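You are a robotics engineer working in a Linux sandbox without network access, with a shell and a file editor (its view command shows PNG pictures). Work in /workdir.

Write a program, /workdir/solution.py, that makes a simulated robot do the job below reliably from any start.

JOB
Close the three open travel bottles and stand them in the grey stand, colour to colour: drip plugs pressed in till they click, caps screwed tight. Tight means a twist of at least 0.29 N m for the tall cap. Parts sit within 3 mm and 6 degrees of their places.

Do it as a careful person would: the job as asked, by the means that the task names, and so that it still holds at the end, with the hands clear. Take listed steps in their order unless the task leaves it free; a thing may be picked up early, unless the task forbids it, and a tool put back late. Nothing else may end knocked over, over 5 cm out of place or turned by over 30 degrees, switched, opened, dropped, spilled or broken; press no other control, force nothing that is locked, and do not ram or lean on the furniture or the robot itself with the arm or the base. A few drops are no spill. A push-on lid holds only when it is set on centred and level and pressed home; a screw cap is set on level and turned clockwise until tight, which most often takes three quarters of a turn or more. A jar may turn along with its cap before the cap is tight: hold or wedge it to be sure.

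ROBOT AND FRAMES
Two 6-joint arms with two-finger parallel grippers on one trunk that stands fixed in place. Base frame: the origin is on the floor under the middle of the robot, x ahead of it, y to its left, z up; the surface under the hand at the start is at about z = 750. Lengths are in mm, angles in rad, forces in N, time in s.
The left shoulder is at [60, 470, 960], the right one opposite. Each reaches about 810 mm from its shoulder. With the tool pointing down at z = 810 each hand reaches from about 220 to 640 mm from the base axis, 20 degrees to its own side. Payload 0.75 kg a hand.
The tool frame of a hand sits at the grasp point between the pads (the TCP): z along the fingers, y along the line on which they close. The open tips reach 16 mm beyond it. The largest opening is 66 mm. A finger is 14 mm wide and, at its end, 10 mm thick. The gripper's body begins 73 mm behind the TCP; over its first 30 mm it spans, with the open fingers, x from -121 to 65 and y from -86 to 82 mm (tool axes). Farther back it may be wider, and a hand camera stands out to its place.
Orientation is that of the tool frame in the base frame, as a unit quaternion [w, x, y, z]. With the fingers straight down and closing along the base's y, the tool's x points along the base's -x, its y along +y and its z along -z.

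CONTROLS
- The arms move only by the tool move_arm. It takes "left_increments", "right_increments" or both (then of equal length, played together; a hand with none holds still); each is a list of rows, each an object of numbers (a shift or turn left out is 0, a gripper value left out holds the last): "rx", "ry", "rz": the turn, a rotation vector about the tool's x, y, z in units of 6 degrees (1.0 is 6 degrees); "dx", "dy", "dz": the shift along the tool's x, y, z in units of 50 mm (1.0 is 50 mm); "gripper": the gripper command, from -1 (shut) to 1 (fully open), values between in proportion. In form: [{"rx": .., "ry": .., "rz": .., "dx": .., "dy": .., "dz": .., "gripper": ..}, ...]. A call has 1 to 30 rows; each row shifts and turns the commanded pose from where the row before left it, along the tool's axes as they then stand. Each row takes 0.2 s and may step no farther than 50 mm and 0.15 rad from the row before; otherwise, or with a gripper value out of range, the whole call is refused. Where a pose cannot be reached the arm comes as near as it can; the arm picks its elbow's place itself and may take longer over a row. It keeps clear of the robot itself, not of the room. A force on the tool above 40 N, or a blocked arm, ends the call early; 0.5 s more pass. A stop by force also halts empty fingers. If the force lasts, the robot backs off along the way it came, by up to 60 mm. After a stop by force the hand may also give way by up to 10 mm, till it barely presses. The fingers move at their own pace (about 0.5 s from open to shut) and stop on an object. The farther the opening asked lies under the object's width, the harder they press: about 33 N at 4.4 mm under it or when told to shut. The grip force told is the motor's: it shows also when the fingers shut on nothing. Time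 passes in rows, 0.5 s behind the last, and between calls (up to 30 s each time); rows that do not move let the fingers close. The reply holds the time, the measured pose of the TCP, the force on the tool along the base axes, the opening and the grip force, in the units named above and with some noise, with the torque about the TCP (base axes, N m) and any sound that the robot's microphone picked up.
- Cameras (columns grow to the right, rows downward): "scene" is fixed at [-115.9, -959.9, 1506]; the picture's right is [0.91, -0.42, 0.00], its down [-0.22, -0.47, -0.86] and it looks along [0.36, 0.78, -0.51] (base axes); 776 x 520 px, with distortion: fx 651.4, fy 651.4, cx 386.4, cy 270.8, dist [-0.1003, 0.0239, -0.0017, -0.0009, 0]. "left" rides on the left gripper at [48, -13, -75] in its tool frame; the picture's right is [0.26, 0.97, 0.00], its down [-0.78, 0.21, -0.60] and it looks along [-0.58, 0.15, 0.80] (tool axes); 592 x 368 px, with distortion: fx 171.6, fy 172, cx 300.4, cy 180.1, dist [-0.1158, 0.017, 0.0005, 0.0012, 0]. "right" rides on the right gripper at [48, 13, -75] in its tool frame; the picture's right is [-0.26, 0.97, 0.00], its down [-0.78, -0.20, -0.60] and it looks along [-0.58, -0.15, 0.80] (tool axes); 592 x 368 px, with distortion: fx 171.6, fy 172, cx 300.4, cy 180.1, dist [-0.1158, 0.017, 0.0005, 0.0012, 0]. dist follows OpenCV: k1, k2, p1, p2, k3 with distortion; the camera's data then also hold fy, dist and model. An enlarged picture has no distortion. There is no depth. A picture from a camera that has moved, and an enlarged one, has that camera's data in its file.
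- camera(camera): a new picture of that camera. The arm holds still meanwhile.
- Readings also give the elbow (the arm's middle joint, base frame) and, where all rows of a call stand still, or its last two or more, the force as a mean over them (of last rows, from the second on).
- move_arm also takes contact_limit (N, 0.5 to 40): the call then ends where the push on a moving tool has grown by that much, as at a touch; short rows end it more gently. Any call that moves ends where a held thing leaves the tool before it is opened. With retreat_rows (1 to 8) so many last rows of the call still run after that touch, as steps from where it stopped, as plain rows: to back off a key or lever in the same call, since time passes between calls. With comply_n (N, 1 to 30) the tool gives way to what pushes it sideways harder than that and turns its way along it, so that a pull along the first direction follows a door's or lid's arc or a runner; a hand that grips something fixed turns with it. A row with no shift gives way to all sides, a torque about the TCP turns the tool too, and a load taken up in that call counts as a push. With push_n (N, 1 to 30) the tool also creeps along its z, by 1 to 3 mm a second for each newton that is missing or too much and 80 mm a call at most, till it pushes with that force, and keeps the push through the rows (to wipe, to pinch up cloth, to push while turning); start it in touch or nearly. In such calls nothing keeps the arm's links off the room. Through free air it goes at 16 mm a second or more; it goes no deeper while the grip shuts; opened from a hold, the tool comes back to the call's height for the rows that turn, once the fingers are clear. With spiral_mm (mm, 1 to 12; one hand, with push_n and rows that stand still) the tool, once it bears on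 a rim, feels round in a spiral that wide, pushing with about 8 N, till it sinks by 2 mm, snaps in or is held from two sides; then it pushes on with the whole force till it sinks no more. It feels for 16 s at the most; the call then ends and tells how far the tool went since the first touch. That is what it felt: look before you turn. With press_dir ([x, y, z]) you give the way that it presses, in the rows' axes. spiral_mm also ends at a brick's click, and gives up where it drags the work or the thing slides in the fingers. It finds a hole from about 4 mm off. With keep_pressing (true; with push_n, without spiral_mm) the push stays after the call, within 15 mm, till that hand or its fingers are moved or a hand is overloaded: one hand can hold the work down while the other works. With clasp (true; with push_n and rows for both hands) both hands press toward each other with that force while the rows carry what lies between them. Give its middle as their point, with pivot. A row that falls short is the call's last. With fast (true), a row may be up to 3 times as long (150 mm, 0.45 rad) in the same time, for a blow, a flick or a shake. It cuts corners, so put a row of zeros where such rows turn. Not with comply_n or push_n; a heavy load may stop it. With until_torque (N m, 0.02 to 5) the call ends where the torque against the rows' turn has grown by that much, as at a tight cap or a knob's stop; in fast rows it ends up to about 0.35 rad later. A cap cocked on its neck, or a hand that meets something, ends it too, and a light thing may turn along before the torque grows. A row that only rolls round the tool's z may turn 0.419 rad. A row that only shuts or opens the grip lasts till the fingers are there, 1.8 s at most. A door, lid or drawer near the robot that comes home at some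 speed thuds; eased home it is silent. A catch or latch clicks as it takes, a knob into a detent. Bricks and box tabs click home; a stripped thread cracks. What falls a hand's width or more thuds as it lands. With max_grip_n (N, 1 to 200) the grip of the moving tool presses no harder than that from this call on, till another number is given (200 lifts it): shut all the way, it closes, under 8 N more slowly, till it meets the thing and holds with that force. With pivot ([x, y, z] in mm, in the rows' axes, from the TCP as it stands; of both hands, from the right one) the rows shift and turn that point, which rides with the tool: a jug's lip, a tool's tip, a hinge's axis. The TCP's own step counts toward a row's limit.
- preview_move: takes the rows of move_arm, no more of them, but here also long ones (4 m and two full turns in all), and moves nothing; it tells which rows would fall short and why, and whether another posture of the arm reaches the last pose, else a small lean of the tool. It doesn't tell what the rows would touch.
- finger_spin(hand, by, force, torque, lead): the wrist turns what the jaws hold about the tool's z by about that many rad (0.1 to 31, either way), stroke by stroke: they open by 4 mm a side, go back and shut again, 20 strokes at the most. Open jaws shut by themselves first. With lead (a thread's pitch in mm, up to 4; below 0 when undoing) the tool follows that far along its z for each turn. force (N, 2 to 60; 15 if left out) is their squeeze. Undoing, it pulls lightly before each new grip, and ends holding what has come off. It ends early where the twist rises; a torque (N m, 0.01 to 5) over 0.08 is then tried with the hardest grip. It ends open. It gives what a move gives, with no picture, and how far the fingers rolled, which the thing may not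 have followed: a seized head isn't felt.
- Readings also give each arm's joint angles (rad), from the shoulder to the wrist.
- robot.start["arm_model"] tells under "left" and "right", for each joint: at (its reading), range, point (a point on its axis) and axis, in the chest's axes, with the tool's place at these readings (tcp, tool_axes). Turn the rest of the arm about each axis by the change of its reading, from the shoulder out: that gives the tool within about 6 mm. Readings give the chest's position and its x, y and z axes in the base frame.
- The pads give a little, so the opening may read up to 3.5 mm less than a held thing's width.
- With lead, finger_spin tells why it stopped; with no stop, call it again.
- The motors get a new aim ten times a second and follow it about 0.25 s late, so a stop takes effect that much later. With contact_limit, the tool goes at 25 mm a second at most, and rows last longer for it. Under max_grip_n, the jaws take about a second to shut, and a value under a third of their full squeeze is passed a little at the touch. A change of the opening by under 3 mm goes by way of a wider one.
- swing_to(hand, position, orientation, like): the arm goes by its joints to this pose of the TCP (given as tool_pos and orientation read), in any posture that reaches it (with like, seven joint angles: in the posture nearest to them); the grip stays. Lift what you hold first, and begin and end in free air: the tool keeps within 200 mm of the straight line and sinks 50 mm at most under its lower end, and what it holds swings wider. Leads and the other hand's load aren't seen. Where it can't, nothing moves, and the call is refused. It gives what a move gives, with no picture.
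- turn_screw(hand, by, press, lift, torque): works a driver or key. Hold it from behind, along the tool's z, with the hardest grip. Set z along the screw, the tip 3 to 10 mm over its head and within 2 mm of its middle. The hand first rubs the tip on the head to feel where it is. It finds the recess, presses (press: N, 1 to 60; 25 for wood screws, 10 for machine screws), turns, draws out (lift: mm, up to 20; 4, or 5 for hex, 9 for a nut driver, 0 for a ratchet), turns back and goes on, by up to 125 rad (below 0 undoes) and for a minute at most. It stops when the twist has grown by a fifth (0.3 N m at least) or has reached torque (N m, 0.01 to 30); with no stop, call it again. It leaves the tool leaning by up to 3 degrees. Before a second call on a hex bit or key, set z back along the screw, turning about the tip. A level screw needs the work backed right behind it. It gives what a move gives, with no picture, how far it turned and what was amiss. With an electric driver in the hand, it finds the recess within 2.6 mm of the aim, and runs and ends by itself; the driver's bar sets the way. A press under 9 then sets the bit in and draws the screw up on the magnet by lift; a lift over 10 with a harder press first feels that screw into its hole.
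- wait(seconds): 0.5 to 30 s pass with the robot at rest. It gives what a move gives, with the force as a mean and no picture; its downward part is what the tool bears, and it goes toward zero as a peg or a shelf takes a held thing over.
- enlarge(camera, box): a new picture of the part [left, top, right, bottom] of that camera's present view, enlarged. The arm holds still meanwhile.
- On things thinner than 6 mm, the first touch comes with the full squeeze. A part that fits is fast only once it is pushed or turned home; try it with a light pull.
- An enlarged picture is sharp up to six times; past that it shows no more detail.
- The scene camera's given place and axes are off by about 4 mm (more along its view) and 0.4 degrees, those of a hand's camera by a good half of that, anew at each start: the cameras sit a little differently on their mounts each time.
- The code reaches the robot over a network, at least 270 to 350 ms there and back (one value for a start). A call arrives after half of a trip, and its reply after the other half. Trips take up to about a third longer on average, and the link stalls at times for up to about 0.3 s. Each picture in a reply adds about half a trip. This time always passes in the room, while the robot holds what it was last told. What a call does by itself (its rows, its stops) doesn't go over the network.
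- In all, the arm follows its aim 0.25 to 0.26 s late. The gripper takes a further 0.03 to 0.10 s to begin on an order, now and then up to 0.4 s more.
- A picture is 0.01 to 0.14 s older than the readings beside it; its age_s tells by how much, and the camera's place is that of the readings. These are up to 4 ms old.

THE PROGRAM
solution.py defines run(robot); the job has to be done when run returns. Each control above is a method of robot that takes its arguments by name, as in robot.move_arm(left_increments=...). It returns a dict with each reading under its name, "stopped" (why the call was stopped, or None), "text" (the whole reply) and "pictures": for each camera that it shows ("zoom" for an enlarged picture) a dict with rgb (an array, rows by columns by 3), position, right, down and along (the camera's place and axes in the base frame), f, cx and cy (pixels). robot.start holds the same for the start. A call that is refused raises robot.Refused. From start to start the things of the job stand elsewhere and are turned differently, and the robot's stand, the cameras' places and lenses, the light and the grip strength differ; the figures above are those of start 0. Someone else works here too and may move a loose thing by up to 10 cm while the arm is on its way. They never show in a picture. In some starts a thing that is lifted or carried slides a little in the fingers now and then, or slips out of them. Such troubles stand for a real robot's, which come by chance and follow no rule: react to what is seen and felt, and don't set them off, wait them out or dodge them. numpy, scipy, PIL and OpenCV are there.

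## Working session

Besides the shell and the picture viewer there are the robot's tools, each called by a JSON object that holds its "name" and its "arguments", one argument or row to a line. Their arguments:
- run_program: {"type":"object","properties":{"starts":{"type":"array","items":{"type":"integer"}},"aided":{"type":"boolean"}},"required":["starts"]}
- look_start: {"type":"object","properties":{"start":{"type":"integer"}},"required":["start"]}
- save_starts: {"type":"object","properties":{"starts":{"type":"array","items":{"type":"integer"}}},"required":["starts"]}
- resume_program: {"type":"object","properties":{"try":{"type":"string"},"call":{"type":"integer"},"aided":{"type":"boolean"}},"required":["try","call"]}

Start 0 reads:
time: 0.0
left_tool_pos: [328.1, 131.8, 1043.9]
left_orientation: [-0.007, 0.002, 1.0, 0.008]
left_wrist_force: [-0.1, -0.2, 0.2]
left_moment: [-0.01, -0.02, 0.0]
left_width: 66.1
left_gripper_force: 0.0
left_joint angles: [0.901, 0.265, 0.0, 1.274, 0.002, 1.625, 0.895]
left_elbow: [143.1, 360.2, 1231.2]
right_tool_pos: [265.3, -115.3, 1080.1]
right_orientation: [-0.005, -0.002, 1.0, -0.009]
right_wrist_force: [0.5, 0.3, 0.3]
right_moment: [0.02, 0.01, 0.01]
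right_width: 66.0
right_gripper_force: 0.1
right_joint angles: [1.045, 0.195, 0.0, 1.251, 0.0, 1.717, 1.042]
right_elbow: [116.9, -369.9, 1241.9]
chest position: [-0.0, -0.1, 960.0]
chest axes: [[1.0, 0.0, 0.0], [0.0, 1.0, 0.0], [0.0, 0.0, 1.0]]
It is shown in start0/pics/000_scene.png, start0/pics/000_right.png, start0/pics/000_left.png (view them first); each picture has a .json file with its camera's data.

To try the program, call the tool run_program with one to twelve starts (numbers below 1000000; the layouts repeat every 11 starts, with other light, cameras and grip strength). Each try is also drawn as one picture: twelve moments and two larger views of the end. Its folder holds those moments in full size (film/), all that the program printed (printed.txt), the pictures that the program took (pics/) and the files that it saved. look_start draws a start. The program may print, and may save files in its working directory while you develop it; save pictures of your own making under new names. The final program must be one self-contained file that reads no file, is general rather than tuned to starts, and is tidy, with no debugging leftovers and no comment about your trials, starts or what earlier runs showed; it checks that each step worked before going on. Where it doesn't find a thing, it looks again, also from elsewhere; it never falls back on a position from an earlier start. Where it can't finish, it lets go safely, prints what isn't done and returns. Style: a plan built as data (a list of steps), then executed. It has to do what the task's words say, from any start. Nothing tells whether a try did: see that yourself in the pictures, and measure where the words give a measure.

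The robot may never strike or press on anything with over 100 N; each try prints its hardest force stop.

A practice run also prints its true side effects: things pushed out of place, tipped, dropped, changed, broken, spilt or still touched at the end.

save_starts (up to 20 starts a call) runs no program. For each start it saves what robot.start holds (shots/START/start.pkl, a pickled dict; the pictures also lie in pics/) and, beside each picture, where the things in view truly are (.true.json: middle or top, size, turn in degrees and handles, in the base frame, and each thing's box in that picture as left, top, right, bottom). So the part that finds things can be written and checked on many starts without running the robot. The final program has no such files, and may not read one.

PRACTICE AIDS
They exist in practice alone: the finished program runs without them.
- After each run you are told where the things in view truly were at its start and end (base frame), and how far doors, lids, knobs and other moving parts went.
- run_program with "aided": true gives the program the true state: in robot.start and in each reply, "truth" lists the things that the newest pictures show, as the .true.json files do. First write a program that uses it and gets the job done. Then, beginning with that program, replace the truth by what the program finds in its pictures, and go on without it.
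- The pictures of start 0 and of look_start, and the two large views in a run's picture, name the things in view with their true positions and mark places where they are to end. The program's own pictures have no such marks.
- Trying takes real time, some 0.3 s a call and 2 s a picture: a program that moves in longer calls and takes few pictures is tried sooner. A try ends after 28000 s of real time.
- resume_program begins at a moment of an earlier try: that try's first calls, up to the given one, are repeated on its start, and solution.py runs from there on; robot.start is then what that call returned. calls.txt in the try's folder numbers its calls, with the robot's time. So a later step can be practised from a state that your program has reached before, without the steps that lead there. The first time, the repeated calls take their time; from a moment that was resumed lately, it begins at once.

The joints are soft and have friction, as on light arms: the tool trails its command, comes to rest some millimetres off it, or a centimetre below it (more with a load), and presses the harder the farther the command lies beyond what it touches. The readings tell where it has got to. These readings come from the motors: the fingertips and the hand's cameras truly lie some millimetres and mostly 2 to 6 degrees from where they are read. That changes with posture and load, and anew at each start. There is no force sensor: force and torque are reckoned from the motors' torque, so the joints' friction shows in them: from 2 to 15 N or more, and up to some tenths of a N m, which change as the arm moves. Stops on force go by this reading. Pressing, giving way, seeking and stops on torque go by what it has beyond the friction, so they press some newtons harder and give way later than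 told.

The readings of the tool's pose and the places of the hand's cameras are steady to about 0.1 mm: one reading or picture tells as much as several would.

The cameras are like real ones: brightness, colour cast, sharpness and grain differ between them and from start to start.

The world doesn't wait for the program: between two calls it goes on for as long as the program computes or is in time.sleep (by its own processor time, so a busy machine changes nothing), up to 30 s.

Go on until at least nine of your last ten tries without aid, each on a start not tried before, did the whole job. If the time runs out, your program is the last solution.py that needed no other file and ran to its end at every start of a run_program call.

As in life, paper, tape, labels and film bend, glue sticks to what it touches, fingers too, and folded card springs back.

```bash
cd /workdir; ls -laR . | head -50; nproc; free -g; python3 -c "import cv2, scipy, numpy; print(cv2.__version__, scipy.__version__, numpy.__version__)"; pip list 2>/dev/null | head -100
```

```text
.:
total 16
drwxr-xr-x  4 agent agent 4096 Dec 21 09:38 .
drwxr-xr-x 22 root  root  4096 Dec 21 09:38 ..
drwxr-xr-x  2 agent agent 4096 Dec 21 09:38 pics
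drwxr-xr-x  3 agent agent 4096 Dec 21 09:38 start0

./pics:
total 8
drwxr-xr-x 2 agent agent 4096 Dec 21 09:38 .
drwxr-xr-x 4 agent agent 4096 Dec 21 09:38 ..

./start0:
total 12
drwxr-xr-x 3 agent agent 4096 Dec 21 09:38 .
drwxr-xr-x 4 agent agent 4096 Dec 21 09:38 ..
drwxr-xr-x 2 agent agent 4096 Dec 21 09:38 pics

./start0/pics:
total 1048
drwxr-xr-x 2 agent agent   4096 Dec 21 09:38 .
drwxr-xr-x 3 agent agent   4096 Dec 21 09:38 ..
-rw-r--r-- 1 agent agent    271 Jan  1  1970 000_left.json
-rw-r--r-- 1 agent agent 276221 Jan  1  1970 000_left.png
-rw-r--r-- 1 agent agent    276 Jan  1  1970 000_right.json
-rw-r--r-- 1 agent agent 274136 Jan  1  1970 000_right.png
-rw-r--r-- 1 agent agent    277 Jan  1  1970 000_scene.json
-rw-r--r-- 1 agent agent 496434 Jan  1  1970 000_scene.png
2
               total        used        free      shared  buff/cache   available
Mem:               3           0           3           0           0           3
Swap:              0           0           0
4.12.0 1.16.1 2.3.5
```

View /workdir/start0/pics/000_scene.png

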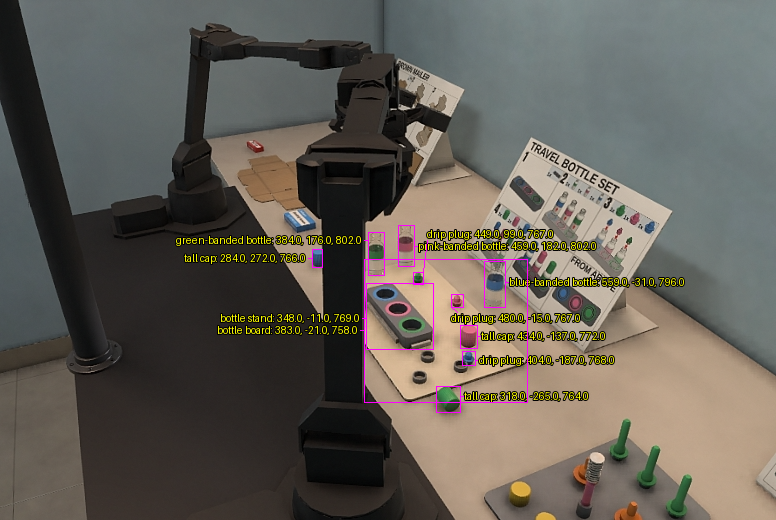

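View /workdir/start0/pics/000_right.png

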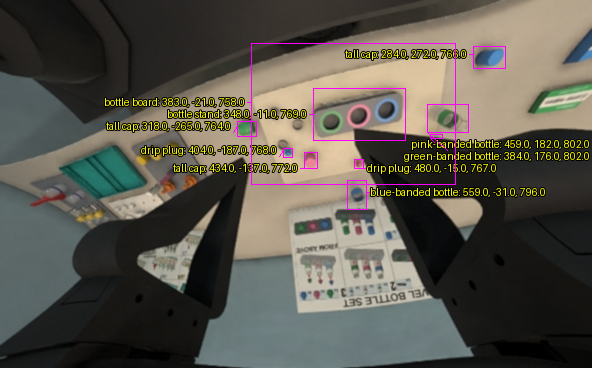

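View /workdir/start0/pics/000_left.png

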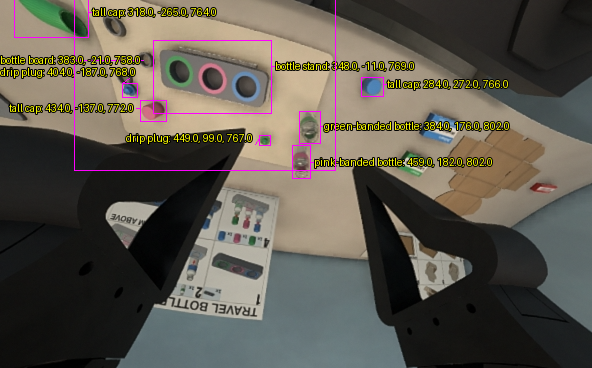

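{"name": "save_starts", "arguments": {
  "starts": [0,1,2,3,4,5,6,7,8,9,10,11,12,13,14,15,16,17,18,19]
}}

```text
shots/0: start.pkl, pics/000_scene.true.json, pics/000_right.true.json, pics/000_left.true.json
shots/1: start.pkl, pics/000_scene.true.json, pics/000_right.true.json, pics/000_left.true.json
shots/2: start.pkl, pics/000_scene.true.json, pics/000_right.true.json, pics/000_left.true.json
shots/3: start.pkl, pics/000_scene.true.json, pics/000_right.true.json, pics/000_left.true.json
shots/4: start.pkl, pics/000_scene.true.json, pics/000_right.true.json, pics/000_left.true.json
shots/5: start.pkl, pics/000_scene.true.json, pics/000_right.true.json, pics/000_left.true.json
shots/6: start.pkl, pics/000_scene.true.json, pics/000_right.true.json, pics/000_left.true.json
shots/7: start.pkl, pics/000_scene.true.json, pics/000_right.true.json, pics/000_left.true.json
shots/8: start.pkl, pics/000_scene.true.json, pics/000_right.true.json, pics/000_left.true.json
shots/9: start.pkl, pics/000_scene.true.json, pics/000_right.true.json, pics/000_left.true.json
shots/10: start.pkl, pics/000_scene.true.json, pics/000_right.true.json, pics/000_left.true.json
shots/11: start.pkl, pics/000_scene.true.json, pics/000_right.true.json, pics/000_left.true.json
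shots/12: start.pkl, pics/000_scene.true.json, pics/000_right.true.json, pics/000_left.true.json
shots/13: start.pkl, pics/000_scene.true.json, pics/000_right.true.json, pics/000_left.true.json
shots/14: start.pkl, pics/000_scene.true.json, pics/000_right.true.json, pics/000_left.true.json
shots/15: start.pkl, pics/000_scene.true.json, pics/000_right.true.json, pics/000_left.true.json
shots/16: start.pkl, pics/000_scene.true.json, pics/000_right.true.json, pics/000_left.true.json
shots/17: start.pkl, pics/000_scene.true.json, pics/000_right.true.json, pics/000_left.true.json
shots/18: start.pkl, pics/000_scene.true.json, pics/000_right.true.json, pics/000_left.true.json
shots/19: start.pkl, pics/000_scene.true.json, pics/000_right.true.json, pics/000_left.true.json
```

```bash
cd /workdir; cat start0/pics/*.json; ls -R shots | head -40; cat shots/0/pics/*scene.true.json
```

```text
{"position": [281.6, 118.3, 1118.4], "right": [-0.253, 0.9673, 0.0197], "down": [0.7839, 0.193, 0.5901], "along": [0.5669, 0.1648, -0.8071], "f": 171.6, "cx": 300.4, "cy": 180.1, "fy": 172.0, "dist": [-0.1158, 0.017, 0.0005, 0.0012, 0], "model": "radial", "age_s": 0.113}{"position": [217.8, -101.5, 1156.1], "right": [0.2507, 0.9679, -0.0185], "down": [0.7825, -0.1913, 0.5925], "along": [0.5699, -0.1631, -0.8053], "f": 171.6, "cx": 300.4, "cy": 180.1, "fy": 172.0, "dist": [-0.1158, 0.017, 0.0005, 0.0012, 0], "model": "radial", "age_s": 0.099}{"position": [-115.9, -959.9, 1506.0], "right": [0.9082, -0.4185, 0.0], "down": [-0.2154, -0.4675, -0.8574], "along": [0.3588, 0.7787, -0.5147], "f": 651.4, "cx": 386.4, "cy": 270.8, "fy": 651.4, "dist": [-0.1003, 0.0239, -0.0017, -0.0009, 0], "model": "radial", "age_s": 0.09}shots:
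0
1
10
11
12
13
14
15
16
17
18
19
2
3
4
5
6
7
8
9

shots/0:
pics
start.pkl

shots/0/pics:
000_left.json
000_left.png
000_left.true.json
000_right.json
000_right.png
000_right.true.json
000_scene.json
000_scene.png
000_scene.true.json

shots/1:
pics
start.pkl
{"time_s": 0.0, "things": [{"name": "blue-banded bottle", "centre": [559.0, -31.0, 796.0], "size": [35.0, 35.0, 92.0], "yaw": 63.0, "tilt": 0, "foot_top_z": [750.0, 842.0], "box": [484, 261, 505, 307]}, {"name": "pink-banded bottle", "centre": [459.0, 182.0, 802.0], "size": [35.0, 35.0, 92.0], "yaw": 126.0, "tilt": 0, "foot_top_z": [756.0, 848.0], "box": [398, 225, 414, 266]}, {"name": "green-banded bottle", "centre": [384.0, 176.0, 802.0], "size": [35.0, 35.0, 92.0], "yaw": 137.0, "tilt": 0, "foot_top_z": [756.0, 848.0], "box": [368, 232, 384, 275]}, {"name": "drip plug", "centre": [404.0, -187.0, 768.0], "size": [22.0, 22.0, 23.0], "yaw": 160.0, "tilt": 6, "foot_top_z": [755.0, 782.0], "box": [462, 351, 475, 365]}, {"name": "tall cap", "centre": [284.0, 272.0, 766.0], "size": [29.0, 29.0, 33.0], "yaw": -178.0, "tilt": 0, "foot_top_z": [750.0, 783.0], "box": [312, 249, 322, 267]}, {"name": "drip plug", "centre": [480.0, -15.0, 767.0], "size": [22.0, 22.0, 23.0], "yaw": 162.0, "tilt": 0, "foot_top_z": [756.0, 779.0], "box": [451, 294, 463, 307]}, {"name": "tall cap", "centre": [434.0, -137.0, 772.0], "size": [29.0, 29.0, 33.0], "yaw": 139.0, "tilt": 0, "foot_top_z": [756.0, 789.0], "box": [460, 325, 477, 348]}, {"name": "drip plug", "centre": [449.0, 99.0, 767.0], "size": [22.0, 22.0, 23.0], "yaw": -168.0, "tilt": 0, "foot_top_z": [756.0, 779.0], "box": [413, 272, 423, 284]}, {"name": "tall cap", "centre": [318.0, -265.0, 764.0], "size": [29.0, 29.0, 33.0], "yaw": -2.0, "tilt": 90, "foot_top_z": [747.0, 781.0], "box":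 [436, 386, 460, 412]}, {"name": "bottle stand", "centre": [348.0, -11.0, 769.0], "size": [190.0, 62.0, 26.0], "yaw": -90.0, "tilt": 0, "foot_top_z": [756.0, 782.0], "box": [366, 283, 433, 349]}, {"name": "bottle board", "centre": [383.0, -21.0, 758.0], "size": [420.0, 250.0, 16.0], "yaw": -90.0, "tilt": 0, "foot_top_z": [750.0, 766.0], "box": [364, 259, 527, 402]}]}
```

```bash
cd /workdir; cat > show_truth.py <<'E'
import json,glob,sys
for s in range(20):
    th={}
    for c in ['scene','left','right']:
        d=json.load(open(f'shots/{s}/pics/000_{c}.true.json'))
        for t in d['things']:
            th.setdefault((t['name'],tuple(t['centre'])),[t,[]])[1].append(c[0])
    print('start',s)
    for k in sorted(th):
        t,cs=th[k]
        print('  ',t['name'],t['centre'],t['size'],'yaw',t['yaw'],'tilt',t['tilt'],t['foot_top_z'],''.join(cs), {k:v for k,v in t.items() if k not in ('name','centre','size','yaw','tilt','foot_top_z','box')} or '')
E
python3 show_truth.py | head -170; python3 -c "
import pickle
d=pickle.load(open('shots/0/start.pkl','rb'))
for k,v in d.items():
    if k!='pictures': print(k,':',v)
for k,v in d['pictures'].items(): print(k,{a:(b if a!='rgb' else b.shape) for a,b in v.items()})
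"
```

```text
start 0
   blue-banded bottle [559.0, -31.0, 796.0] [35.0, 35.0, 92.0] yaw 63.0 tilt 0 [750.0, 842.0] slr 
   bottle board [383.0, -21.0, 758.0] [420.0, 250.0, 16.0] yaw -90.0 tilt 0 [750.0, 766.0] slr 
   bottle stand [348.0, -11.0, 769.0] [190.0, 62.0, 26.0] yaw -90.0 tilt 0 [756.0, 782.0] slr 
   drip plug [404.0, -187.0, 768.0] [22.0, 22.0, 23.0] yaw 160.0 tilt 6 [755.0, 782.0] slr 
   drip plug [449.0, 99.0, 767.0] [22.0, 22.0, 23.0] yaw -168.0 tilt 0 [756.0, 779.0] slr 
   drip plug [480.0, -15.0, 767.0] [22.0, 22.0, 23.0] yaw 162.0 tilt 0 [756.0, 779.0] slr 
   green-banded bottle [384.0, 176.0, 802.0] [35.0, 35.0, 92.0] yaw 137.0 tilt 0 [756.0, 848.0] slr 
   pink-banded bottle [459.0, 182.0, 802.0] [35.0, 35.0, 92.0] yaw 126.0 tilt 0 [756.0, 848.0] slr 
   tall cap [284.0, 272.0, 766.0] [29.0, 29.0, 33.0] yaw -178.0 tilt 0 [750.0, 783.0] slr 
   tall cap [318.0, -265.0, 764.0] [29.0, 29.0, 33.0] yaw -2.0 tilt 90 [747.0, 781.0] slr 
   tall cap [434.0, -137.0, 772.0] [29.0, 29.0, 33.0] yaw 139.0 tilt 0 [756.0, 789.0] slr 
start 1
   blue-banded bottle [399.0, 142.0, 796.0] [35.0, 35.0, 92.0] yaw 174.0 tilt 0 [750.0, 842.0] slr 
   bottle board [433.0, -121.0, 758.0] [420.0, 250.0, 16.0] yaw -90.0 tilt 0 [750.0, 766.0] slr 
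   bottle stand [398.0, -111.0, 769.0] [190.0, 62.0, 26.0] yaw -90.0 tilt 0 [756.0, 782.0] slr 
   drip plug [330.0, -152.0, 767.0] [22.0, 22.0, 23.0] yaw -41.0 tilt 0 [756.0, 779.0] slr 
   drip plug [447.0, -360.0, 759.0] [22.0, 22.0, 23.0] yaw -141.0 tilt 117 [740.0, 778.0] slr 
   drip plug [458.0, -42.0, 767.0] [22.0, 22.0, 23.0] yaw 66.0 tilt 0 [756.0, 779.0] slr 
   green-banded bottle [546.0, -169.0, 802.0] [35.0, 35.0, 92.0] yaw -29.0 tilt 0 [756.0, 848.0] slr 
   lens box [358.0, 385.0, 759.0] [88.0, 52.0, 18.0] yaw -86.0 tilt 0 [750.0, 768.0] slr 
   pink-banded bottle [437.0, -260.0, 802.0] [35.0, 35.0, 92.0] yaw -65.0 tilt 0 [756.0, 848.0] slr 
   tall cap [313.0, -300.0, 772.0] [29.0, 29.0, 33.0] yaw 130.0 tilt 0 [756.0, 789.0] slr 
   tall cap [455.0, 64.0, 772.0] [29.0, 29.0, 33.0] yaw -22.0 tilt 0 [756.0, 789.0] slr 
   tall cap [589.0, -53.0, 766.0] [29.0, 29.0, 33.0] yaw -98.0 tilt 0 [750.0, 783.0] slr 
   wipes box [463.0, 380.0, 758.0] [80.0, 48.0, 16.0] yaw -95.0 tilt 0 [750.0, 766.0] slr 
start 2
   blue-banded bottle [423.0, 88.0, 802.0] [35.0, 35.0, 92.0] yaw 103.0 tilt 0 [756.0, 848.0] slr 
   bottle board [433.0, -71.0, 758.0] [420.0, 250.0, 16.0] yaw -90.0 tilt 0 [750.0, 766.0] slr 
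   bottle stand [398.0, -61.0, 769.0] [190.0, 62.0, 26.0] yaw -90.0 tilt 0 [756.0, 782.0] slr 
   drip plug [411.0, -359.0, 761.0] [22.0, 22.0, 23.0] yaw -115.0 tilt 0 [750.0, 773.0] slr 
   drip plug [498.0, -182.0, 767.0] [22.0, 22.0, 23.0] yaw 104.0 tilt 0 [756.0, 779.0] slr 
   drip plug [638.0, -265.0, 761.0] [22.0, 22.0, 23.0] yaw -88.0 tilt 0 [750.0, 773.0] slr 
   green-banded bottle [585.0, -69.0, 796.0] [35.0, 35.0, 92.0] yaw 155.0 tilt 0 [750.0, 842.0] slr 
   lens box [358.0, 435.0, 759.0] [88.0, 52.0, 18.0] yaw -86.0 tilt 0 [750.0, 768.0] slr 
   pink-banded bottle [513.0, 137.0, 802.0] [35.0, 35.0, 92.0] yaw -147.0 tilt 0 [756.0, 848.0] slr 
   tall cap [295.0, -86.0, 770.0] [29.0, 29.0, 33.0] yaw -10.0 tilt 15 [749.0, 790.0] slr 
   tall cap [459.0, -116.0, 772.0] [29.0, 29.0, 33.0] yaw -99.0 tilt 0 [756.0, 789.0] slr 
   tall cap [586.0, 31.0, 766.0] [29.0, 29.0, 33.0] yaw 61.0 tilt 0 [750.0, 783.0] slr 
   wipes box [463.0, 430.0, 758.0] [80.0, 48.0, 16.0] yaw -95.0 tilt 0 [750.0, 766.0] slr 
start 3
   blue-banded bottle [598.0, 108.0, 796.0] [35.0, 35.0, 92.0] yaw 38.0 tilt 0 [750.0, 842.0] slr 
   bottle board [433.0, -71.0, 758.0] [420.0, 250.0, 16.0] yaw -90.0 tilt 0 [750.0, 766.0] slr 
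   bottle stand [398.0, -61.0, 769.0] [190.0, 62.0, 26.0] yaw -90.0 tilt 0 [756.0, 782.0] slr 
   drip plug [278.0, -130.0, 759.0] [22.0, 22.0, 23.0] yaw -119.0 tilt 117 [740.0, 778.0] slr 
   drip plug [332.0, -307.0, 759.0] [22.0, 22.0, 23.0] yaw -172.0 tilt 117 [742.0, 776.0] slr 
   drip plug [467.0, -188.0, 767.0] [22.0, 22.0, 23.0] yaw -25.0 tilt 0 [756.0, 779.0] slr 
   green-banded bottle [520.0, 33.0, 802.0] [35.0, 35.0, 92.0] yaw 36.0 tilt 0 [756.0, 848.0] slr 
   lens box [358.0, 435.0, 759.0] [88.0, 52.0, 18.0] yaw -86.0 tilt 0 [750.0, 768.0] slr 
   pink-banded bottle [451.0, 97.0, 802.0] [35.0, 35.0, 92.0] yaw -117.0 tilt 0 [756.0, 848.0] slr 
   tall cap [297.0, -17.0, 770.0] [29.0, 29.0, 33.0] yaw -76.0 tilt 17 [749.0, 791.0] slr 
   tall cap [513.0, -30.0, 772.0] [29.0, 29.0, 33.0] yaw -148.0 tilt 0 [756.0, 789.0] slr 
   tall cap [583.0, -206.0, 766.0] [29.0, 29.0, 33.0] yaw 97.0 tilt 0 [750.0, 783.0] slr 
   washed cap [361.0, -535.0, 767.0] [29.0, 29.0, 22.0] yaw -90.0 tilt 0 [756.0, 778.0] slr 
   wipes box [463.0, 430.0, 758.0] [80.0, 48.0, 16.0] yaw -95.0 tilt 0 [750.0, 766.0] slr 
start 4
   blue-banded bottle [439.0, 163.0, 796.0] [35.0, 35.0, 92.0] yaw -116.0 tilt 0 [750.0, 842.0] slr 
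   bottle board [483.0, -121.0, 758.0] [420.0, 250.0, 16.0] yaw -90.0 tilt 0 [750.0, 766.0] slr 
   bottle stand [448.0, -111.0, 769.0] [190.0, 62.0, 26.0] yaw -90.0 tilt 0 [756.0, 782.0] slr 
   drip plug [526.0, -396.0, 761.0] [22.0, 22.0, 23.0] yaw -110.0 tilt 0 [750.0, 773.0] slr 
   drip plug [559.0, -194.0, 767.0] [22.0, 22.0, 23.0] yaw 75.0 tilt 0 [756.0, 779.0] slr 
   drip plug [625.0, 8.0, 761.0] [22.0, 22.0, 23.0] yaw 39.0 tilt 0 [750.0, 773.0] slr 
   green-banded bottle [596.0, 128.0, 796.0] [35.0, 35.0, 92.0] yaw -35.0 tilt 0 [750.0, 842.0] slr 
   lens box [408.0, 385.0, 759.0] [88.0, 52.0, 18.0] yaw -86.0 tilt 0 [750.0, 768.0] slr 
   pink-banded bottle [644.0, -90.0, 796.0] [35.0, 35.0, 92.0] yaw 123.0 tilt 0 [750.0, 842.0] slr 
   tall cap [325.0, -109.0, 764.0] [29.0, 29.0, 33.0] yaw -80.0 tilt 90 [747.0, 781.0] slr 
   tall cap [326.0, 14.0, 764.0] [29.0, 29.0, 33.0] yaw 82.0 tilt 90 [746.0, 783.0] slr 
   tall cap [362.0, 115.0, 766.0] [29.0, 29.0, 33.0] yaw -76.0 tilt 0 [750.0, 783.0] slr 
   wipes box [513.0, 380.0, 758.0] [80.0, 48.0, 16.0] yaw -95.0 tilt 0 [750.0, 766.0] slr 
start 5
   blue-banded bottle [327.0, 251.0, 802.0] [35.0, 35.0, 92.0] yaw -156.0 tilt 0 [756.0, 848.0] slr 
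   bottle board [433.0, 79.0, 758.0] [420.0, 250.0, 16.0] yaw -90.0 tilt 0 [750.0, 766.0] slr 
   bottle leaflet [775.0, 190.0, 883.0] [420.0, 193.0, 265.0] yaw -94.0 tilt 0 [750.0, 1015.0] slr 
   bottle stand [398.0, 89.0, 769.0] [190.0, 62.0, 26.0] yaw -90.0 tilt 0 [756.0, 782.0] slr 
   drip plug [328.0, -25.0, 767.0] [22.0, 22.0, 23.0] yaw 60.0 tilt 0 [756.0, 779.0] slr 
   drip plug [330.0, 129.0, 767.0] [22.0, 22.0, 23.0] yaw -94.0 tilt 0 [756.0, 779.0] slr 
   drip plug [458.0, 4.0, 767.0] [22.0, 22.0, 23.0] yaw -23.0 tilt 0 [756.0, 779.0] slr 
   green-banded bottle [339.0, 349.0, 796.0] [35.0, 35.0, 92.0] yaw -149.0 tilt 0 [750.0, 842.0] slr 
   lens box [358.0, 585.0, 759.0] [88.0, 52.0, 18.0] yaw -86.0 tilt 0 [750.0, 768.0] slr 
   pink-banded bottle [615.0, 145.0, 796.0] [35.0, 35.0, 92.0] yaw 13.0 tilt 0 [750.0, 842.0] slr 
   tall cap [495.0, -72.0, 772.0] [29.0, 29.0, 33.0] yaw 55.0 tilt 0 [756.0, 789.0] slr 
   tall cap [501.0, 97.0, 772.0] [29.0, 29.0, 33.0] yaw 65.0 tilt 0 [756.0, 789.0] slr 
   tall cap [594.0, 40.0, 764.0] [29.0, 29.0, 33.0] yaw 88.0 tilt 89 [744.0, 785.0] slr 
   wipes box [463.0, 580.0, 758.0] [80.0, 48.0, 16.0] yaw -95.0 tilt 0 [750.0, 766.0] slr 
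start 6
   blue-banded bottle [626.0, 81.0, 796.0] [35.0, 35.0, 92.0] yaw 8.0 tilt 0 [750.0, 842.0] slr 
   bottle board [433.0, 129.0, 758.0] [420.0, 250.0, 16.0] yaw -90.0 tilt 0 [750.0, 766.0] slr 
   bottle stand [398.0, 139.0, 769.0] [190.0, 62.0, 26.0] yaw -90.0 tilt 0 [756.0, 782.0] slr 
   drip plug [284.0, 259.0, 761.0] [22.0, 22.0, 23.0] yaw 180.0 tilt 0 [750.0, 773.0] slr 
   drip plug [550.0, 123.0, 767.0] [22.0, 22.0, 23.0] yaw 137.0 tilt 0 [756.0, 779.0] slr 
   drip plug [568.0, -9.0, 764.0] [22.0, 22.0, 23.0] yaw -61.0 tilt 25 [747.0, 781.0] slr 
   drip tray [370.0, -675.0, 761.0] [292.0, 152.0, 22.0] yaw -90.0 tilt 0 [750.0, 772.0] slr 
   green-banded bottle [460.0, 298.0, 802.0] [35.0, 35.0, 92.0] yaw 115.0 tilt 0 [756.0, 848.0] slr 
   pink-banded bottle [524.0, 276.0, 802.0] [35.0, 35.0, 92.0] yaw -111.0 tilt 0 [756.0, 848.0] slr 
   rack deck [550.0, -675.0, 765.0] [283.0, 143.0, 31.0] yaw -90.0 tilt 0 [750.0, 781.0] slr 
   tall cap [290.0, 81.0, 766.0] [29.0, 29.0, 33.0] yaw -6.0 tilt 0 [750.0, 783.0] slr 
   tall cap [486.0, -132.0, 766.0] [29.0, 29.0, 33.0] yaw 108.0 tilt 0 [750.0, 783.0] slr 
   tall cap [539.0, -149.0, 766.0] [29.0, 29.0, 33.0] yaw -18.0 tilt 0 [750.0, 783.0] slr 
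   washed cap [361.0, -455.0, 767.0] [29.0, 29.0, 22.0] yaw -90.0 tilt 0 [756.0, 778.0] slr 
   washed lens cup [363.0, -942.0, 779.0] [32.0, 32.0, 46.0] yaw -90.0 tilt 180 [756.0, 802.0] slr 
   washed lens cup [408.0, -890.0, 779.0] [32.0, 32.0, 46.0] yaw -90.0 tilt 180 [756.0, 802.0] slr 
start 7
   blue-banded bottle [463.0, -363.0, 796.0] [35.0, 35.0, 92.0] yaw 142.0 tilt 0 [750.0, 842.0] slr 
   bottle brush [478.0, -595.0, 812.0] [19.0, 19.0, 112.0] yaw -90.0 tilt 0 [756.0, 868.0] slr 
   drip plug [332.0, 14.0, 759.0] [22.0, 22.0, 23.0] yaw -156.0 tilt 117 [742.0, 776.0] slr 
   drip plug [507.0, -18.0, 767.0] [22.0, 22.0, 23.0] yaw -176.0 tilt 0 [756.0, 779.0] slr 
   drip plug [619.0, 93.0, 764.0] [22.0, 22.0, 23.0] yaw 50.0 tilt 25 [747.0, 781.0] slr 
   green-banded bottle [365.0, 83.0, 802.0] [35.0, 35.0, 92.0] yaw 87.0 tilt 0 [756.0, 848.0] slr 
   lens box [408.0, 435.0, 759.0] [88.0, 52.0, 18.0] yaw -86.0 tilt 0 [750.0, 768.0] slr 
   long peg [593.0, -535.0, 795.0] [28.0, 28.0, 75.0] yaw -90.0 tilt 0 [758.0, 833.0] slr 
   pink-banded bottle [646.0, 8.0, 796.0] [35.0, 35.0, 92.0] yaw -3.0 tilt 0 [750.0, 842.0] slr 
   short peg [518.0, -550.0, 780.0] [38.0, 38.0, 45.0] yaw -90.0 tilt 0 [758.0, 803.0] slr 
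   tall cap [425.0, -302.0, 766.0] [29.0, 29.0, 33.0] yaw 98.0 tilt 0 [750.0, 783.0] slr 
   tall cap [589.0, -220.0, 772.0] [29.0, 29.0, 33.0] yaw 177.0 tilt 0 [756.0, 789.0] slr 
   tall cap [633.0, -85.0, 766.0] [29.0, 29.0, 33.0] yaw 8.0 tilt 0 [750.0, 783.0] slr 
   washed cap [411.0, -595.0, 767.0] [29.0, 29.0, 22.0] yaw -90.0 tilt 0 [756.0, 778.0] slr 
   washed cap [411.0, -535.0, 767.0] [29.0, 29.0, 22.0] yaw -90.0 tilt 0 [756.0, 778.0] slr 
   wipes box [513.0, 430.0, 758.0] [80.0, 48.0, 16.0] yaw -95.0 tilt 0 [750.0, 766.0] slr 
start 8
   blue-banded bottle [496.0, 173.0, 802.0] [35.0, 35.0, 92.0] yaw -158.0 tilt 0 [756.0, 848.0] slr 
   bottle board [433.0, -21.0, 758.0] [420.0, 250.0, 16.0] yaw -90.0 tilt 0 [750.0, 766.0] slr 
   bottle stand [398.0, -11.0, 769.0] [190.0, 62.0, 26.0] yaw -90.0 tilt 0 [756.0, 782.0] slr 
   drip plug [312.0, -137.0, 767.0] [22.0, 22.0, 23.0] yaw 0.0 tilt 0 [756.0, 779.0] slr 
   drip plug [517.0, -296.0, 761.0] [22.0, 22.0, 23.0] yaw 75.0 tilt 0 [750.0, 773.0] slr 
   drip plug [519.0, -75.0, 767.0] [22.0, 22.0, 23.0] yaw 125.0 tilt 0 [756.0, 779.0] slr 
   green-banded bottle [331.0, 264.0, 796.0] [35.0, 35.0, 92.0] yaw 8.0 tilt 0 [750.0, 842.0] slr 
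   lens box [358.0, 485.0, 759.0] [88.0, 52.0, 18.0] yaw -86.0 tilt 0 [750.0, 768.0] slr 
   pink-banded bottle [587.0, -118.0, 796.0] [35.0, 35.0, 92.0] yaw 1.0 tilt 0 [750.0, 842.0] slr 
   tall cap [314.0, -184.0, 772.0] [29.0, 29.0, 33.0] yaw -105.0 tilt 0 [756.0, 789.0] slr 
   tall cap [324.0, -4.0, 772.0] [29.0, 29.0, 33.0] yaw -61.0 tilt 0 [756.0, 789.0] slr 
   tall cap [536.0, 61.0, 772.0] [29.0, 29.0, 33.0] yaw 56.0 tilt 0 [756.0, 789.0] slr 
   wipes box [463.0, 480.0, 758.0] [80.0, 48.0, 16.0] yaw -95.0 tilt 0 [750.0, 766.0] slr 
start 9
   blue-banded bottle [577.0, 123.0, 796.0] [35.0, 35.0, 92.0] yaw -132.0 tilt 0 [750.0, 842.0] slr 
   bottle board [433.0, 29.0, 758.0] [420.0, 250.0, 16.0] yaw -90.0 tilt 0 [750.0, 766.0] slr 
   bottle brush [428.0, -495.0, 812.0] [19.0, 19.0, 112.0] yaw -90.0 tilt 0 [756.0, 868.0] slr 
   bottle stand [398.0, 39.0, 769.0] [190.0, 62.0, 26.0] yaw -90.0 tilt 0 [756.0, 782.0] slr 
   drip plug [344.0, -207.0, 759.0] [22.0, 22.0, 23.0] yaw 9.0 tilt 117 [742.0, 776.0] slr 
   drip plug [518.0, 66.0, 767.0] [22.0, 22.0, 23.0] yaw -14.0 tilt 0 [756.0, 779.0] slr 
   drip plug [604.0, -2.0, 761.0] [22.0, 22.0, 23.0] yaw -81.0 tilt 0 [750.0, 773.0] slr 
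   green-banded bottle [544.0, 270.0, 796.0] [35.0, 35.0, 92.0] yaw 147.0 tilt 0 [750.0, 842.0] slr 
   long peg [543.0, -435.0, 795.0] [28.0, 28.0, 75.0] yaw -90.0 tilt 0 [758.0, 833.0] slr 
   pink-banded bottle [362.0, 310.0, 796.0] [35.0, 35.0, 92.0] yaw -84.0 tilt 0 [750.0, 842.0] slr 
   short peg [468.0, -450.0, 780.0] [38.0, 38.0, 45.0] yaw -90.0 tilt 0 [758.0, 803.0] slr 
   tall cap [468.0, 82.0, 772.0] [29.0, 29.0, 33.0] yaw 12.0 tilt 0 [756.0, 789.0] slr 
   tall cap [479.0, -269.0, 766.0] [29.0, 29.0, 33.0] yaw 164.0 tilt 0 [750.0, 783.0] slr 
   tall cap [618.0, -183.0, 766.0] [29.0, 29.0, 33.0] yaw 50.0 tilt 0 [750.0, 783.0] slr 
   washed cap [361.0, -495.0, 767.0] [29.0, 29.0, 22.0] yaw -90.0 tilt 0 [756.0, 778.0] slr 
   washed cap [361.0, -435.0, 767.0] [29.0, 29.0, 22.0] yaw -90.0 tilt 0 [756.0, 778.0] slr 
start 10
   blue-banded bottle [593.0, -108.0, 796.0] [35.0, 35.0, 92.0] yaw -132.0 tilt 0 [750.0, 842.0] slr 
   bottle board [433.0, 129.0, 758.0] [420.0, 250.0, 16.0] yaw -90.0 tilt 0 [750.0, 766.0] slr 
   bottle brush [428.0, -395.0, 812.0] [19.0, 19.0, 112.0] yaw -90.0 tilt 0 [756.0, 868.0] slr 
   bottle stand [398.0, 139.0, 769.0] [190.0, 62.0, 26.0] yaw -90.0 tilt 0 [756.0, 782.0] slr 
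   drip plug [414.0, -110.0, 759.0] [22.0, 22.0, 23.0] yaw -34.0 tilt 117 [740.0, 778.0] slr 
   drip plug [498.0, -103.0, 759.0] [22.0, 22.0, 23.0] yaw -17.0 tilt 117 [740.0, 778.0] slr 
   drip plug [518.0, 175.0, 767.0] [22.0, 22.0, 23.0] yaw 97.0 tilt 0 [756.0, 779.0] slr 
   green-banded bottle [540.0, 77.0, 802.0] [35.0, 35.0, 92.0] yaw 129.0 tilt 0 [756.0, 848.0] slr 
   peg board [453.0, -395.0, 764.0] [184.0, 270.0, 28.0] yaw -90.0 tilt 0 [750.0, 778.0] slr 
   pink-banded bottle [535.0, 229.0, 802.0] [35.0, 35.0, 92.0] yaw 144.0 tilt 0 [756.0, 848.0] slr 
   short peg [468.0, -350.0, 780.0] [38.0, 38.0, 45.0] yaw -90.0 tilt 0 [758.0, 803.0] slr 
   tall cap [316.0, 29.0, 772.0] [29.0, 29.0, 33.0] yaw -57.0 tilt 0 [756.0, 789.0] slr 
   tall cap [463.0, 21.0, 772.0] [29.0, 29.0, 33.0] yaw 98.0 tilt 0 [756.0, 789.0] slr 
   tall cap [465.0, 94.0, 772.0] [29.0, 29.0, 33.0] yaw 67.0 tilt 0 [756.0, 789.0] slr 
   washed cap [361.0, -395.0, 767.0] [29.0, 29.0, 22.0] yaw -90.0 tilt 0 [756.0, 778.0] slr 
   washed cap [361.0, -335.0, 767.0] [29.0, 29.0, 22.0] yaw -90.0 tilt 0 [756.0, 778.0] slr 
start 11
   blue-banded bottle [559.0, -31.0, 796.0] [35.0, 35.0, 92.0] yaw 63.0 tilt 0 [750.0, 842.0] slr 
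   bottle board [383.0, -21.0, 758.0] [420.0, 250.0, 16.0] yaw -90.0 tilt 0 [750.0, 766.0] slr 
   bottle brush [378.0, -545.0, 812.0] [19.0, 19.0, 112.0] yaw -90.0 tilt 0 [756.0, 868.0] slr 
stopped : None
text : time: 0.0
left_tool_pos: [328.1, 131.8, 1043.9]
left_orientation: [-0.007, 0.002, 1.0, 0.008]
left_wrist_force: [-0.1, -0.2, 0.2]
left_moment: [-0.01, -0.02, 0.0]
left_width: 66.1
left_gripper_force: 0.0
left_joint angles: [0.901, 0.265, 0.0, 1.274, 0.002, 1.625, 0.895]
left_elbow: [143.1, 360.2, 1231.2]
right_tool_pos: [265.3, -115.3, 1080.1]
right_orientation: [-0.005, -0.002, 1.0, -0.009]
right_wrist_force: [0.5, 0.3, 0.3]
right_moment: [0.02, 0.01, 0.01]
right_width: 66.0
right_gripper_force: 0.1
right_joint angles: [1.045, 0.195, 0.0, 1.251, 0.0, 1.717, 1.042]
right_elbow: [116.9, -369.9, 1241.9]
chest position: [-0.0, -0.1, 960.0]
chest axes: [[1.0, 0.0, 0.0], [0.0, 1.0, 0.0], [0.0, 0.0, 1.0]]
time : 0.0
left_tool_pos : [328.1, 131.8, 1043.9]
left_orientation : [-0.007, 0.002, 1.0, 0.008]
left_wrist_force : [-0.1, -0.2, 0.2]
left_moment : [-0.01, -0.02, 0.0]
left_width : 66.1
left_gripper_force : 0.0
left_joint angles : [0.901, 0.265, 0.0, 1.274, 0.002, 1.625, 0.895]
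left_elbow : [143.1, 360.2, 1231.2]
right_tool_pos : [265.3, -115.3, 1080.1]
right_orientation : [-0.005, -0.002, 1.0, -0.009]
right_wrist_force : [0.5, 0.3, 0.3]
right_moment : [0.02, 0.01, 0.01]
right_width : 66.0
right_gripper_force : 0.1
right_joint angles : [1.045, 0.195, 0.0, 1.251, 0.0, 1.717, 1.042]
right_elbow : [116.9, -369.9, 1241.9]
chest position : [-0.0, -0.1, 960.0]
chest axes : [[1.0, 0.0, 0.0], [0.0, 1.0, 0.0], [0.0, 0.0, 1.0]]
arm_model : {'left': {'at': [0.89972, 0.26494, 0.0, 1.27374, 0.00157, 1.62403, 0.89535], 'range': [[-3.05433, 3.05433], [-1.81514, 1.22173], [0.0, 0.0], [0.03491, 3.10669], [-3.05433, 3.05433], [-1.8326, 2.19911], [-3.05433, 3.05433]], 'point': [[60.0, 470.0, -48.0], [60.0, 470.0, 0.0], [60.0, 470.0, 0.0], [144.6, 363.5, 273.9], [268.9, 206.9, 280.4], [331.0, 128.6, 283.6], [329.5, 130.3, 178.9]], 'axis': [[0.0, 0.0, -1.0], [0.7832, 0.6218, 0.0], [0.0, 0.0, 0.0], [0.7832, 0.6218, 0.0], [-0.6215, 0.7828, -0.0321], [0.7832, 0.6218, -0.0016], [0.0144, -0.0156, 0.9998]], 'slides': [False, False, False, False, False, False, False], 'tcp': [328.2, 131.8, 83.9], 'tool_axes': [[-0.9999, 0.0036, 0.0137], [0.0038, 0.9999, 0.0156], [-0.0136, 0.0156, -0.9998]]}, 'right': {'at': [1.04632, 0.19478, 0.0, 1.25158, 0.00087, 1.71653, 1.04126], 'range': [[-3.05433, 3.05433], [-1.81514, 1.22173], [0.0, 0.0], [0.03491, 3.10669], [-3.05433, 3.05433], [-1.8326, 2.19911], [-3.05433, 3.05433]], 'point': [[60.0, -470.0, -48.1], [60.0, -470.0, 0.0], [60.0, -470.0, 0.0], [118.3, -369.2, 282.8], [217.7, -197.4, 307.6], [267.4, -111.5, 320.0], [266.2, -113.4, 215.3]], 'axis': [[0.0, 0.0, 1.0], [-0.8656, 0.5008, 0.0], [0.0, 0.0, 0.0], [-0.8656, 0.5008, 0.0], [0.4969, 0.8589, 0.1241], [-0.8656, 0.5007, 0.0008], [-0.0114, -0.0181, -0.9998]], 'slides': [False, False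, False, False, False, False, False], 'tcp': [265.2, -115.1, 120.3], 'tool_axes': [[-0.9999, -0.0043, 0.0107], [-0.0045, 0.9998, -0.0181], [-0.0106, -0.0181, -0.9998]]}}
scene {'position': array([-115.9, -959.9, 1506. ]), 'right': array([ 0.9082, -0.4185,  0.    ]), 'down': array([-0.2154, -0.4675, -0.8574]), 'along': array([ 0.3588,  0.7787, -0.5147]), 'f': 651.4, 'cx': 386.4, 'cy': 270.8, 'fy': 651.4, 'dist': array([-0.1003,  0.0239, -0.0017, -0.0009,  0.    ]), 'model': 'radial', 'age_s': 0.09, 'rgb': (520, 776, 3)}
right {'position': array([ 217.8, -101.5, 1156.1]), 'right': array([ 0.2507,  0.9679, -0.0185]), 'down': array([ 0.7825, -0.1913,  0.5925]), 'along': array([ 0.5699, -0.1631, -0.8053]), 'f': 171.6, 'cx': 300.4, 'cy': 180.1, 'fy': 172.0, 'dist': array([-0.1158,  0.017 ,  0.0005,  0.0012,  0.    ]), 'model': 'radial', 'age_s': 0.099, 'rgb': (368, 592, 3)}
left {'position': array([ 281.6,  118.3, 1118.4]), 'right': array([-0.253 ,  0.9673,  0.0197]), 'down': array([0.7839, 0.193 , 0.5901]), 'along': array([ 0.5669,  0.1648, -0.8071]), 'f': 171.6, 'cx': 300.4, 'cy': 180.1, 'fy': 172.0, 'dist': array([-0.1158,  0.017 ,  0.0005,  0.0012,  0.    ]), 'model': 'radial', 'age_s': 0.113, 'rgb': (368, 592, 3)}Traceback (most recent call last):
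  File "/workdir/show_truth.py", line 11, in <module>
    print('  ',t['name'],t['centre'],t['size'],'yaw',t['yaw'],'tilt',t['tilt'],t['foot_top_z'],''.join(cs), {k:v for k,v in t.items() if k not in ('name','centre','size','yaw','tilt','foot_top_z','box')} or '')
    ~~~~~^^^^^^^^^^^^^^^^^^^^^^^^^^^^^^^^^^^^^^^^^^^^^^^^^^^^^^^^^^^^^^^^^^^^^^^^^^^^^^^^^^^^^^^^^^^^^^^^^^^^^^^^^^^^^^^^^^^^^^^^^^^^^^^^^^^^^^^^^^^^^^^^^^^^^^^^^^^^^^^^^^^^^^^^^^^^^^^^^^^^^^^^^^^^^^^^^^^^^^^^^
BrokenPipeError: [Errno 32] Broken pipe
```

View /workdir/shots/0/pics/000_scene.png

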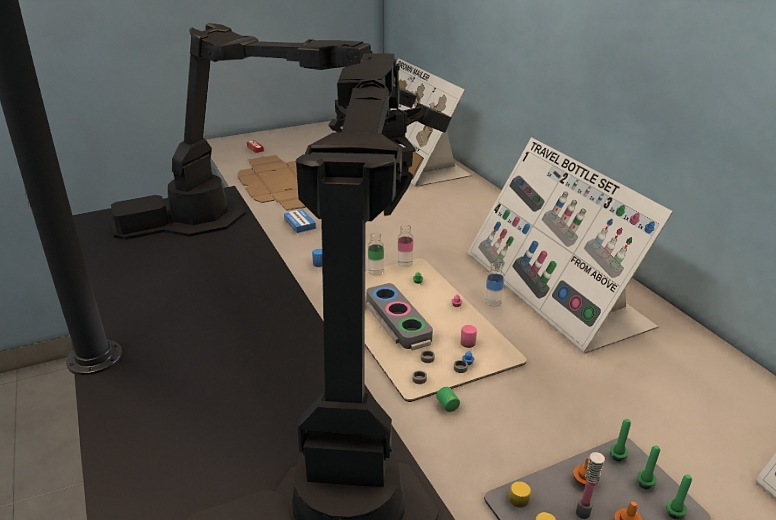

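```bash
cd /workdir; cat > solution.py <<'E'
import numpy as np
def run(robot):
    for box in ([460,130,680,360],[500,150,660,260],[465,200,620,330],[350,210,530,330],[350,270,480,360],[400,310,510,420]):
        r=robot.enlarge(camera='scene',box=box)
        p=r['pictures']
        for k,v in p.items(): print(k,{a:(b if a!='rgb' else b.shape) for a,b in v.items()})
        print(r['text'])
    for box in ([100,20,340,170],[140,40,280,130],[240,90,340,190],[80,180,280,330]):
        r=robot.enlarge(camera='left',box=box)
        p=r['pictures']
        for k,v in p.items(): print(k,{a:(b if a!='rgb' else b.shape) for a,b in v.items()})
    r=robot.enlarge(camera='right',box=[280,190,440,320])
    print(dir(robot))
    r=robot.move_arm(left_increments=[{'dz':0.2}]*3)
    print(r['text'], r.keys(), r['pictures'].keys())
    r=robot.preview_move(left_increments=[{'dz':5}])
    print(r)
E
python3 - <<'E'
from PIL import Image
ims=[Image.open(f'/workdir/shots/{s}/pics/000_scene.png') for s in range(1,11)]
for j,grp in enumerate([ims[:4],ims[4:8],ims[8:]]):
    W=Image.new('RGB',(776*2,520*2))
    for i,im in enumerate(grp): W.paste(im,(776*(i%2),520*(i//2)))
    W.save(f'/workdir/pics/m{j}.png')
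E
```

```text
(no output)
```

{"name": "run_program", "arguments": {
  "starts": [0],
  "aided": true
}}

```text
start 0: the program ran to its end; ended at 7 s after 13 calls; force stops 0; side effects: none; picture: runs/002_start0/film.png
truly, at the start (base frame, mm): blue-banded bottle middle [559.0, -31.0, 796.0], turned 63.0 degrees; pink-banded bottle middle [459.0, 182.0, 802.0], turned 126.0 degrees; green-banded bottle middle [384.0, 176.0, 802.0], turned 137.0 degrees; drip plug middle [404.0, -187.0, 768.0], turned 160.0 degrees; tall cap middle [284.0, 272.0, 766.0], turned -178.0 degrees; drip plug middle [480.0, -15.0, 767.0], turned 162.0 degrees; tall cap middle [434.0, -137.0, 772.0], turned 139.0 degrees; drip plug middle [449.0, 99.0, 767.0], turned -168.0 degrees; tall cap middle [318.0, -265.0, 764.0], turned -2.0 degrees; bottle stand middle [348.0, -11.0, 769.0], turned -90.0 degrees; bottle board middle [383.0, -21.0, 758.0], turned -90.0 degrees
truly, at the end (base frame, mm): blue-banded bottle middle [559.0, -31.0, 796.0], turned 63.0 degrees; pink-banded bottle middle [459.0, 182.0, 802.0], turned 126.0 degrees; green-banded bottle middle [384.0, 176.0, 802.0], turned 137.0 degrees; drip plug middle [404.0, -187.0, 768.0], turned 160.0 degrees; tall cap middle [284.0, 272.0, 766.0], turned -178.0 degrees; drip plug middle [480.0, -15.0, 767.0], turned 162.0 degrees; tall cap middle [434.0, -137.0, 772.0], turned 139.0 degrees; drip plug middle [449.0, 99.0, 767.0], turned -168.0 degrees; tall cap middle [318.0, -265.0, 764.0], turned -2.0 degrees; bottle stand middle [348.0, -11.0, 769.0], turned -90.0 degrees; bottle board middle [383.0, -21.0, 758.0], turned -90.0 degrees; lens box middle [308.0, 485.0, 759.0], turned -86.0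 degrees; wipes box middle [413.0, 480.0, 758.0], turned -95.0 degrees
chest position: [-0.0, -0.1, 960.0]
chest axes: [[1.0, 0.0, 0.0], [0.0, 1.0, 0.0], [0.0, 0.0, 1.0]] dict_keys(['stopped', 'text', 'time', 'left_tool_pos', 'left_orientation', 'left_wrist_force', 'left_moment', 'left_width', 'left_gripper_force', 'left_joint angles', 'left_elbow', 'right_tool_pos', 'right_orientation', 'right_wrist_force', 'right_moment', 'right_width', 'right_gripper_force', 'right_joint angles', 'right_elbow', "left joints allow a turn about the tool's z of", 'chest position', 'chest axes', 'truth', 'pictures']) dict_keys([])
{'stopped': None, 'text': 'every row is in reach', 'every row is in reach': '', 'truth': [{'name': 'blue-banded bottle', 'centre': [559.0, -31.0, 796.0], 'size': [35.0, 35.0, 92.0], 'yaw': 63.0, 'tilt': 0, 'foot_top_z': [750.0, 842.0]}, {'name': 'pink-banded bottle', 'centre': [459.0, 182.0, 802.0], 'size': [35.0, 35.0, 92.0], 'yaw': 126.0, 'tilt': 0, 'foot_top_z': [756.0, 848.0]}, {'name': 'green-banded bottle', 'centre': [384.0, 176.0, 802.0], 'size': [35.0, 35.0, 92.0], 'yaw': 137.0, 'tilt': 0, 'foot_top_z': [756.0, 848.0]}, {'name': 'drip plug', 'centre': [404.0, -187.0, 768.0], 'size': [22.0, 22.0, 23.0], 'yaw': 160.0, 'tilt': 6, 'foot_top_z': [755.0, 782.0]}, {'name': 'tall cap', 'centre': [284.0, 272.0, 766.0], 'size': [29.0, 29.0, 33.0], 'yaw': -178.0, 'tilt': 0, 'foot_top_z': [750.0, 783.0]}, {'name': 'drip plug', 'centre': [480.0, -15.0, 767.0], 'size': [22.0, 22.0, 23.0], 'yaw': 162.0, 'tilt': 0, 'foot_top_z': [756.0, 779.0]}, {'name': 'tall cap', 'centre': [434.0, -137.0, 772.0], 'size': [29.0, 29.0, 33.0], 'yaw': 139.0, 'tilt': 0, 'foot_top_z': [756.0, 789.0]}, {'name': 'drip plug', 'centre': [449.0, 99.0, 767.0], 'size': [22.0, 22.0, 23.0], 'yaw':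 -168.0, 'tilt': 0, 'foot_top_z': [756.0, 779.0]}, {'name': 'tall cap', 'centre': [318.0, -265.0, 764.0], 'size': [29.0, 29.0, 33.0], 'yaw': -2.0, 'tilt': 90, 'foot_top_z': [747.0, 781.0]}, {'name': 'bottle stand', 'centre': [348.0, -11.0, 769.0], 'size': [190.0, 62.0, 26.0], 'yaw': -90.0, 'tilt': 0, 'foot_top_z': [756.0, 782.0]}, {'name': 'bottle board', 'centre': [383.0, -21.0, 758.0], 'size': [420.0, 250.0, 16.0], 'yaw': -90.0, 'tilt': 0, 'foot_top_z': [750.0, 766.0]}, {'name': 'lens box', 'centre': [308.0, 485.0, 759.0], 'size': [88.0, 52.0, 18.0], 'yaw': -86.0, 'tilt': 0, 'foot_top_z': [750.0, 768.0]}, {'name': 'wipes box', 'centre': [413.0, 480.0, 758.0], 'size': [80.0, 48.0, 16.0], 'yaw': -95.0, 'tilt': 0, 'foot_top_z': [750.0, 766.0]}], 'pictures': {}}
```

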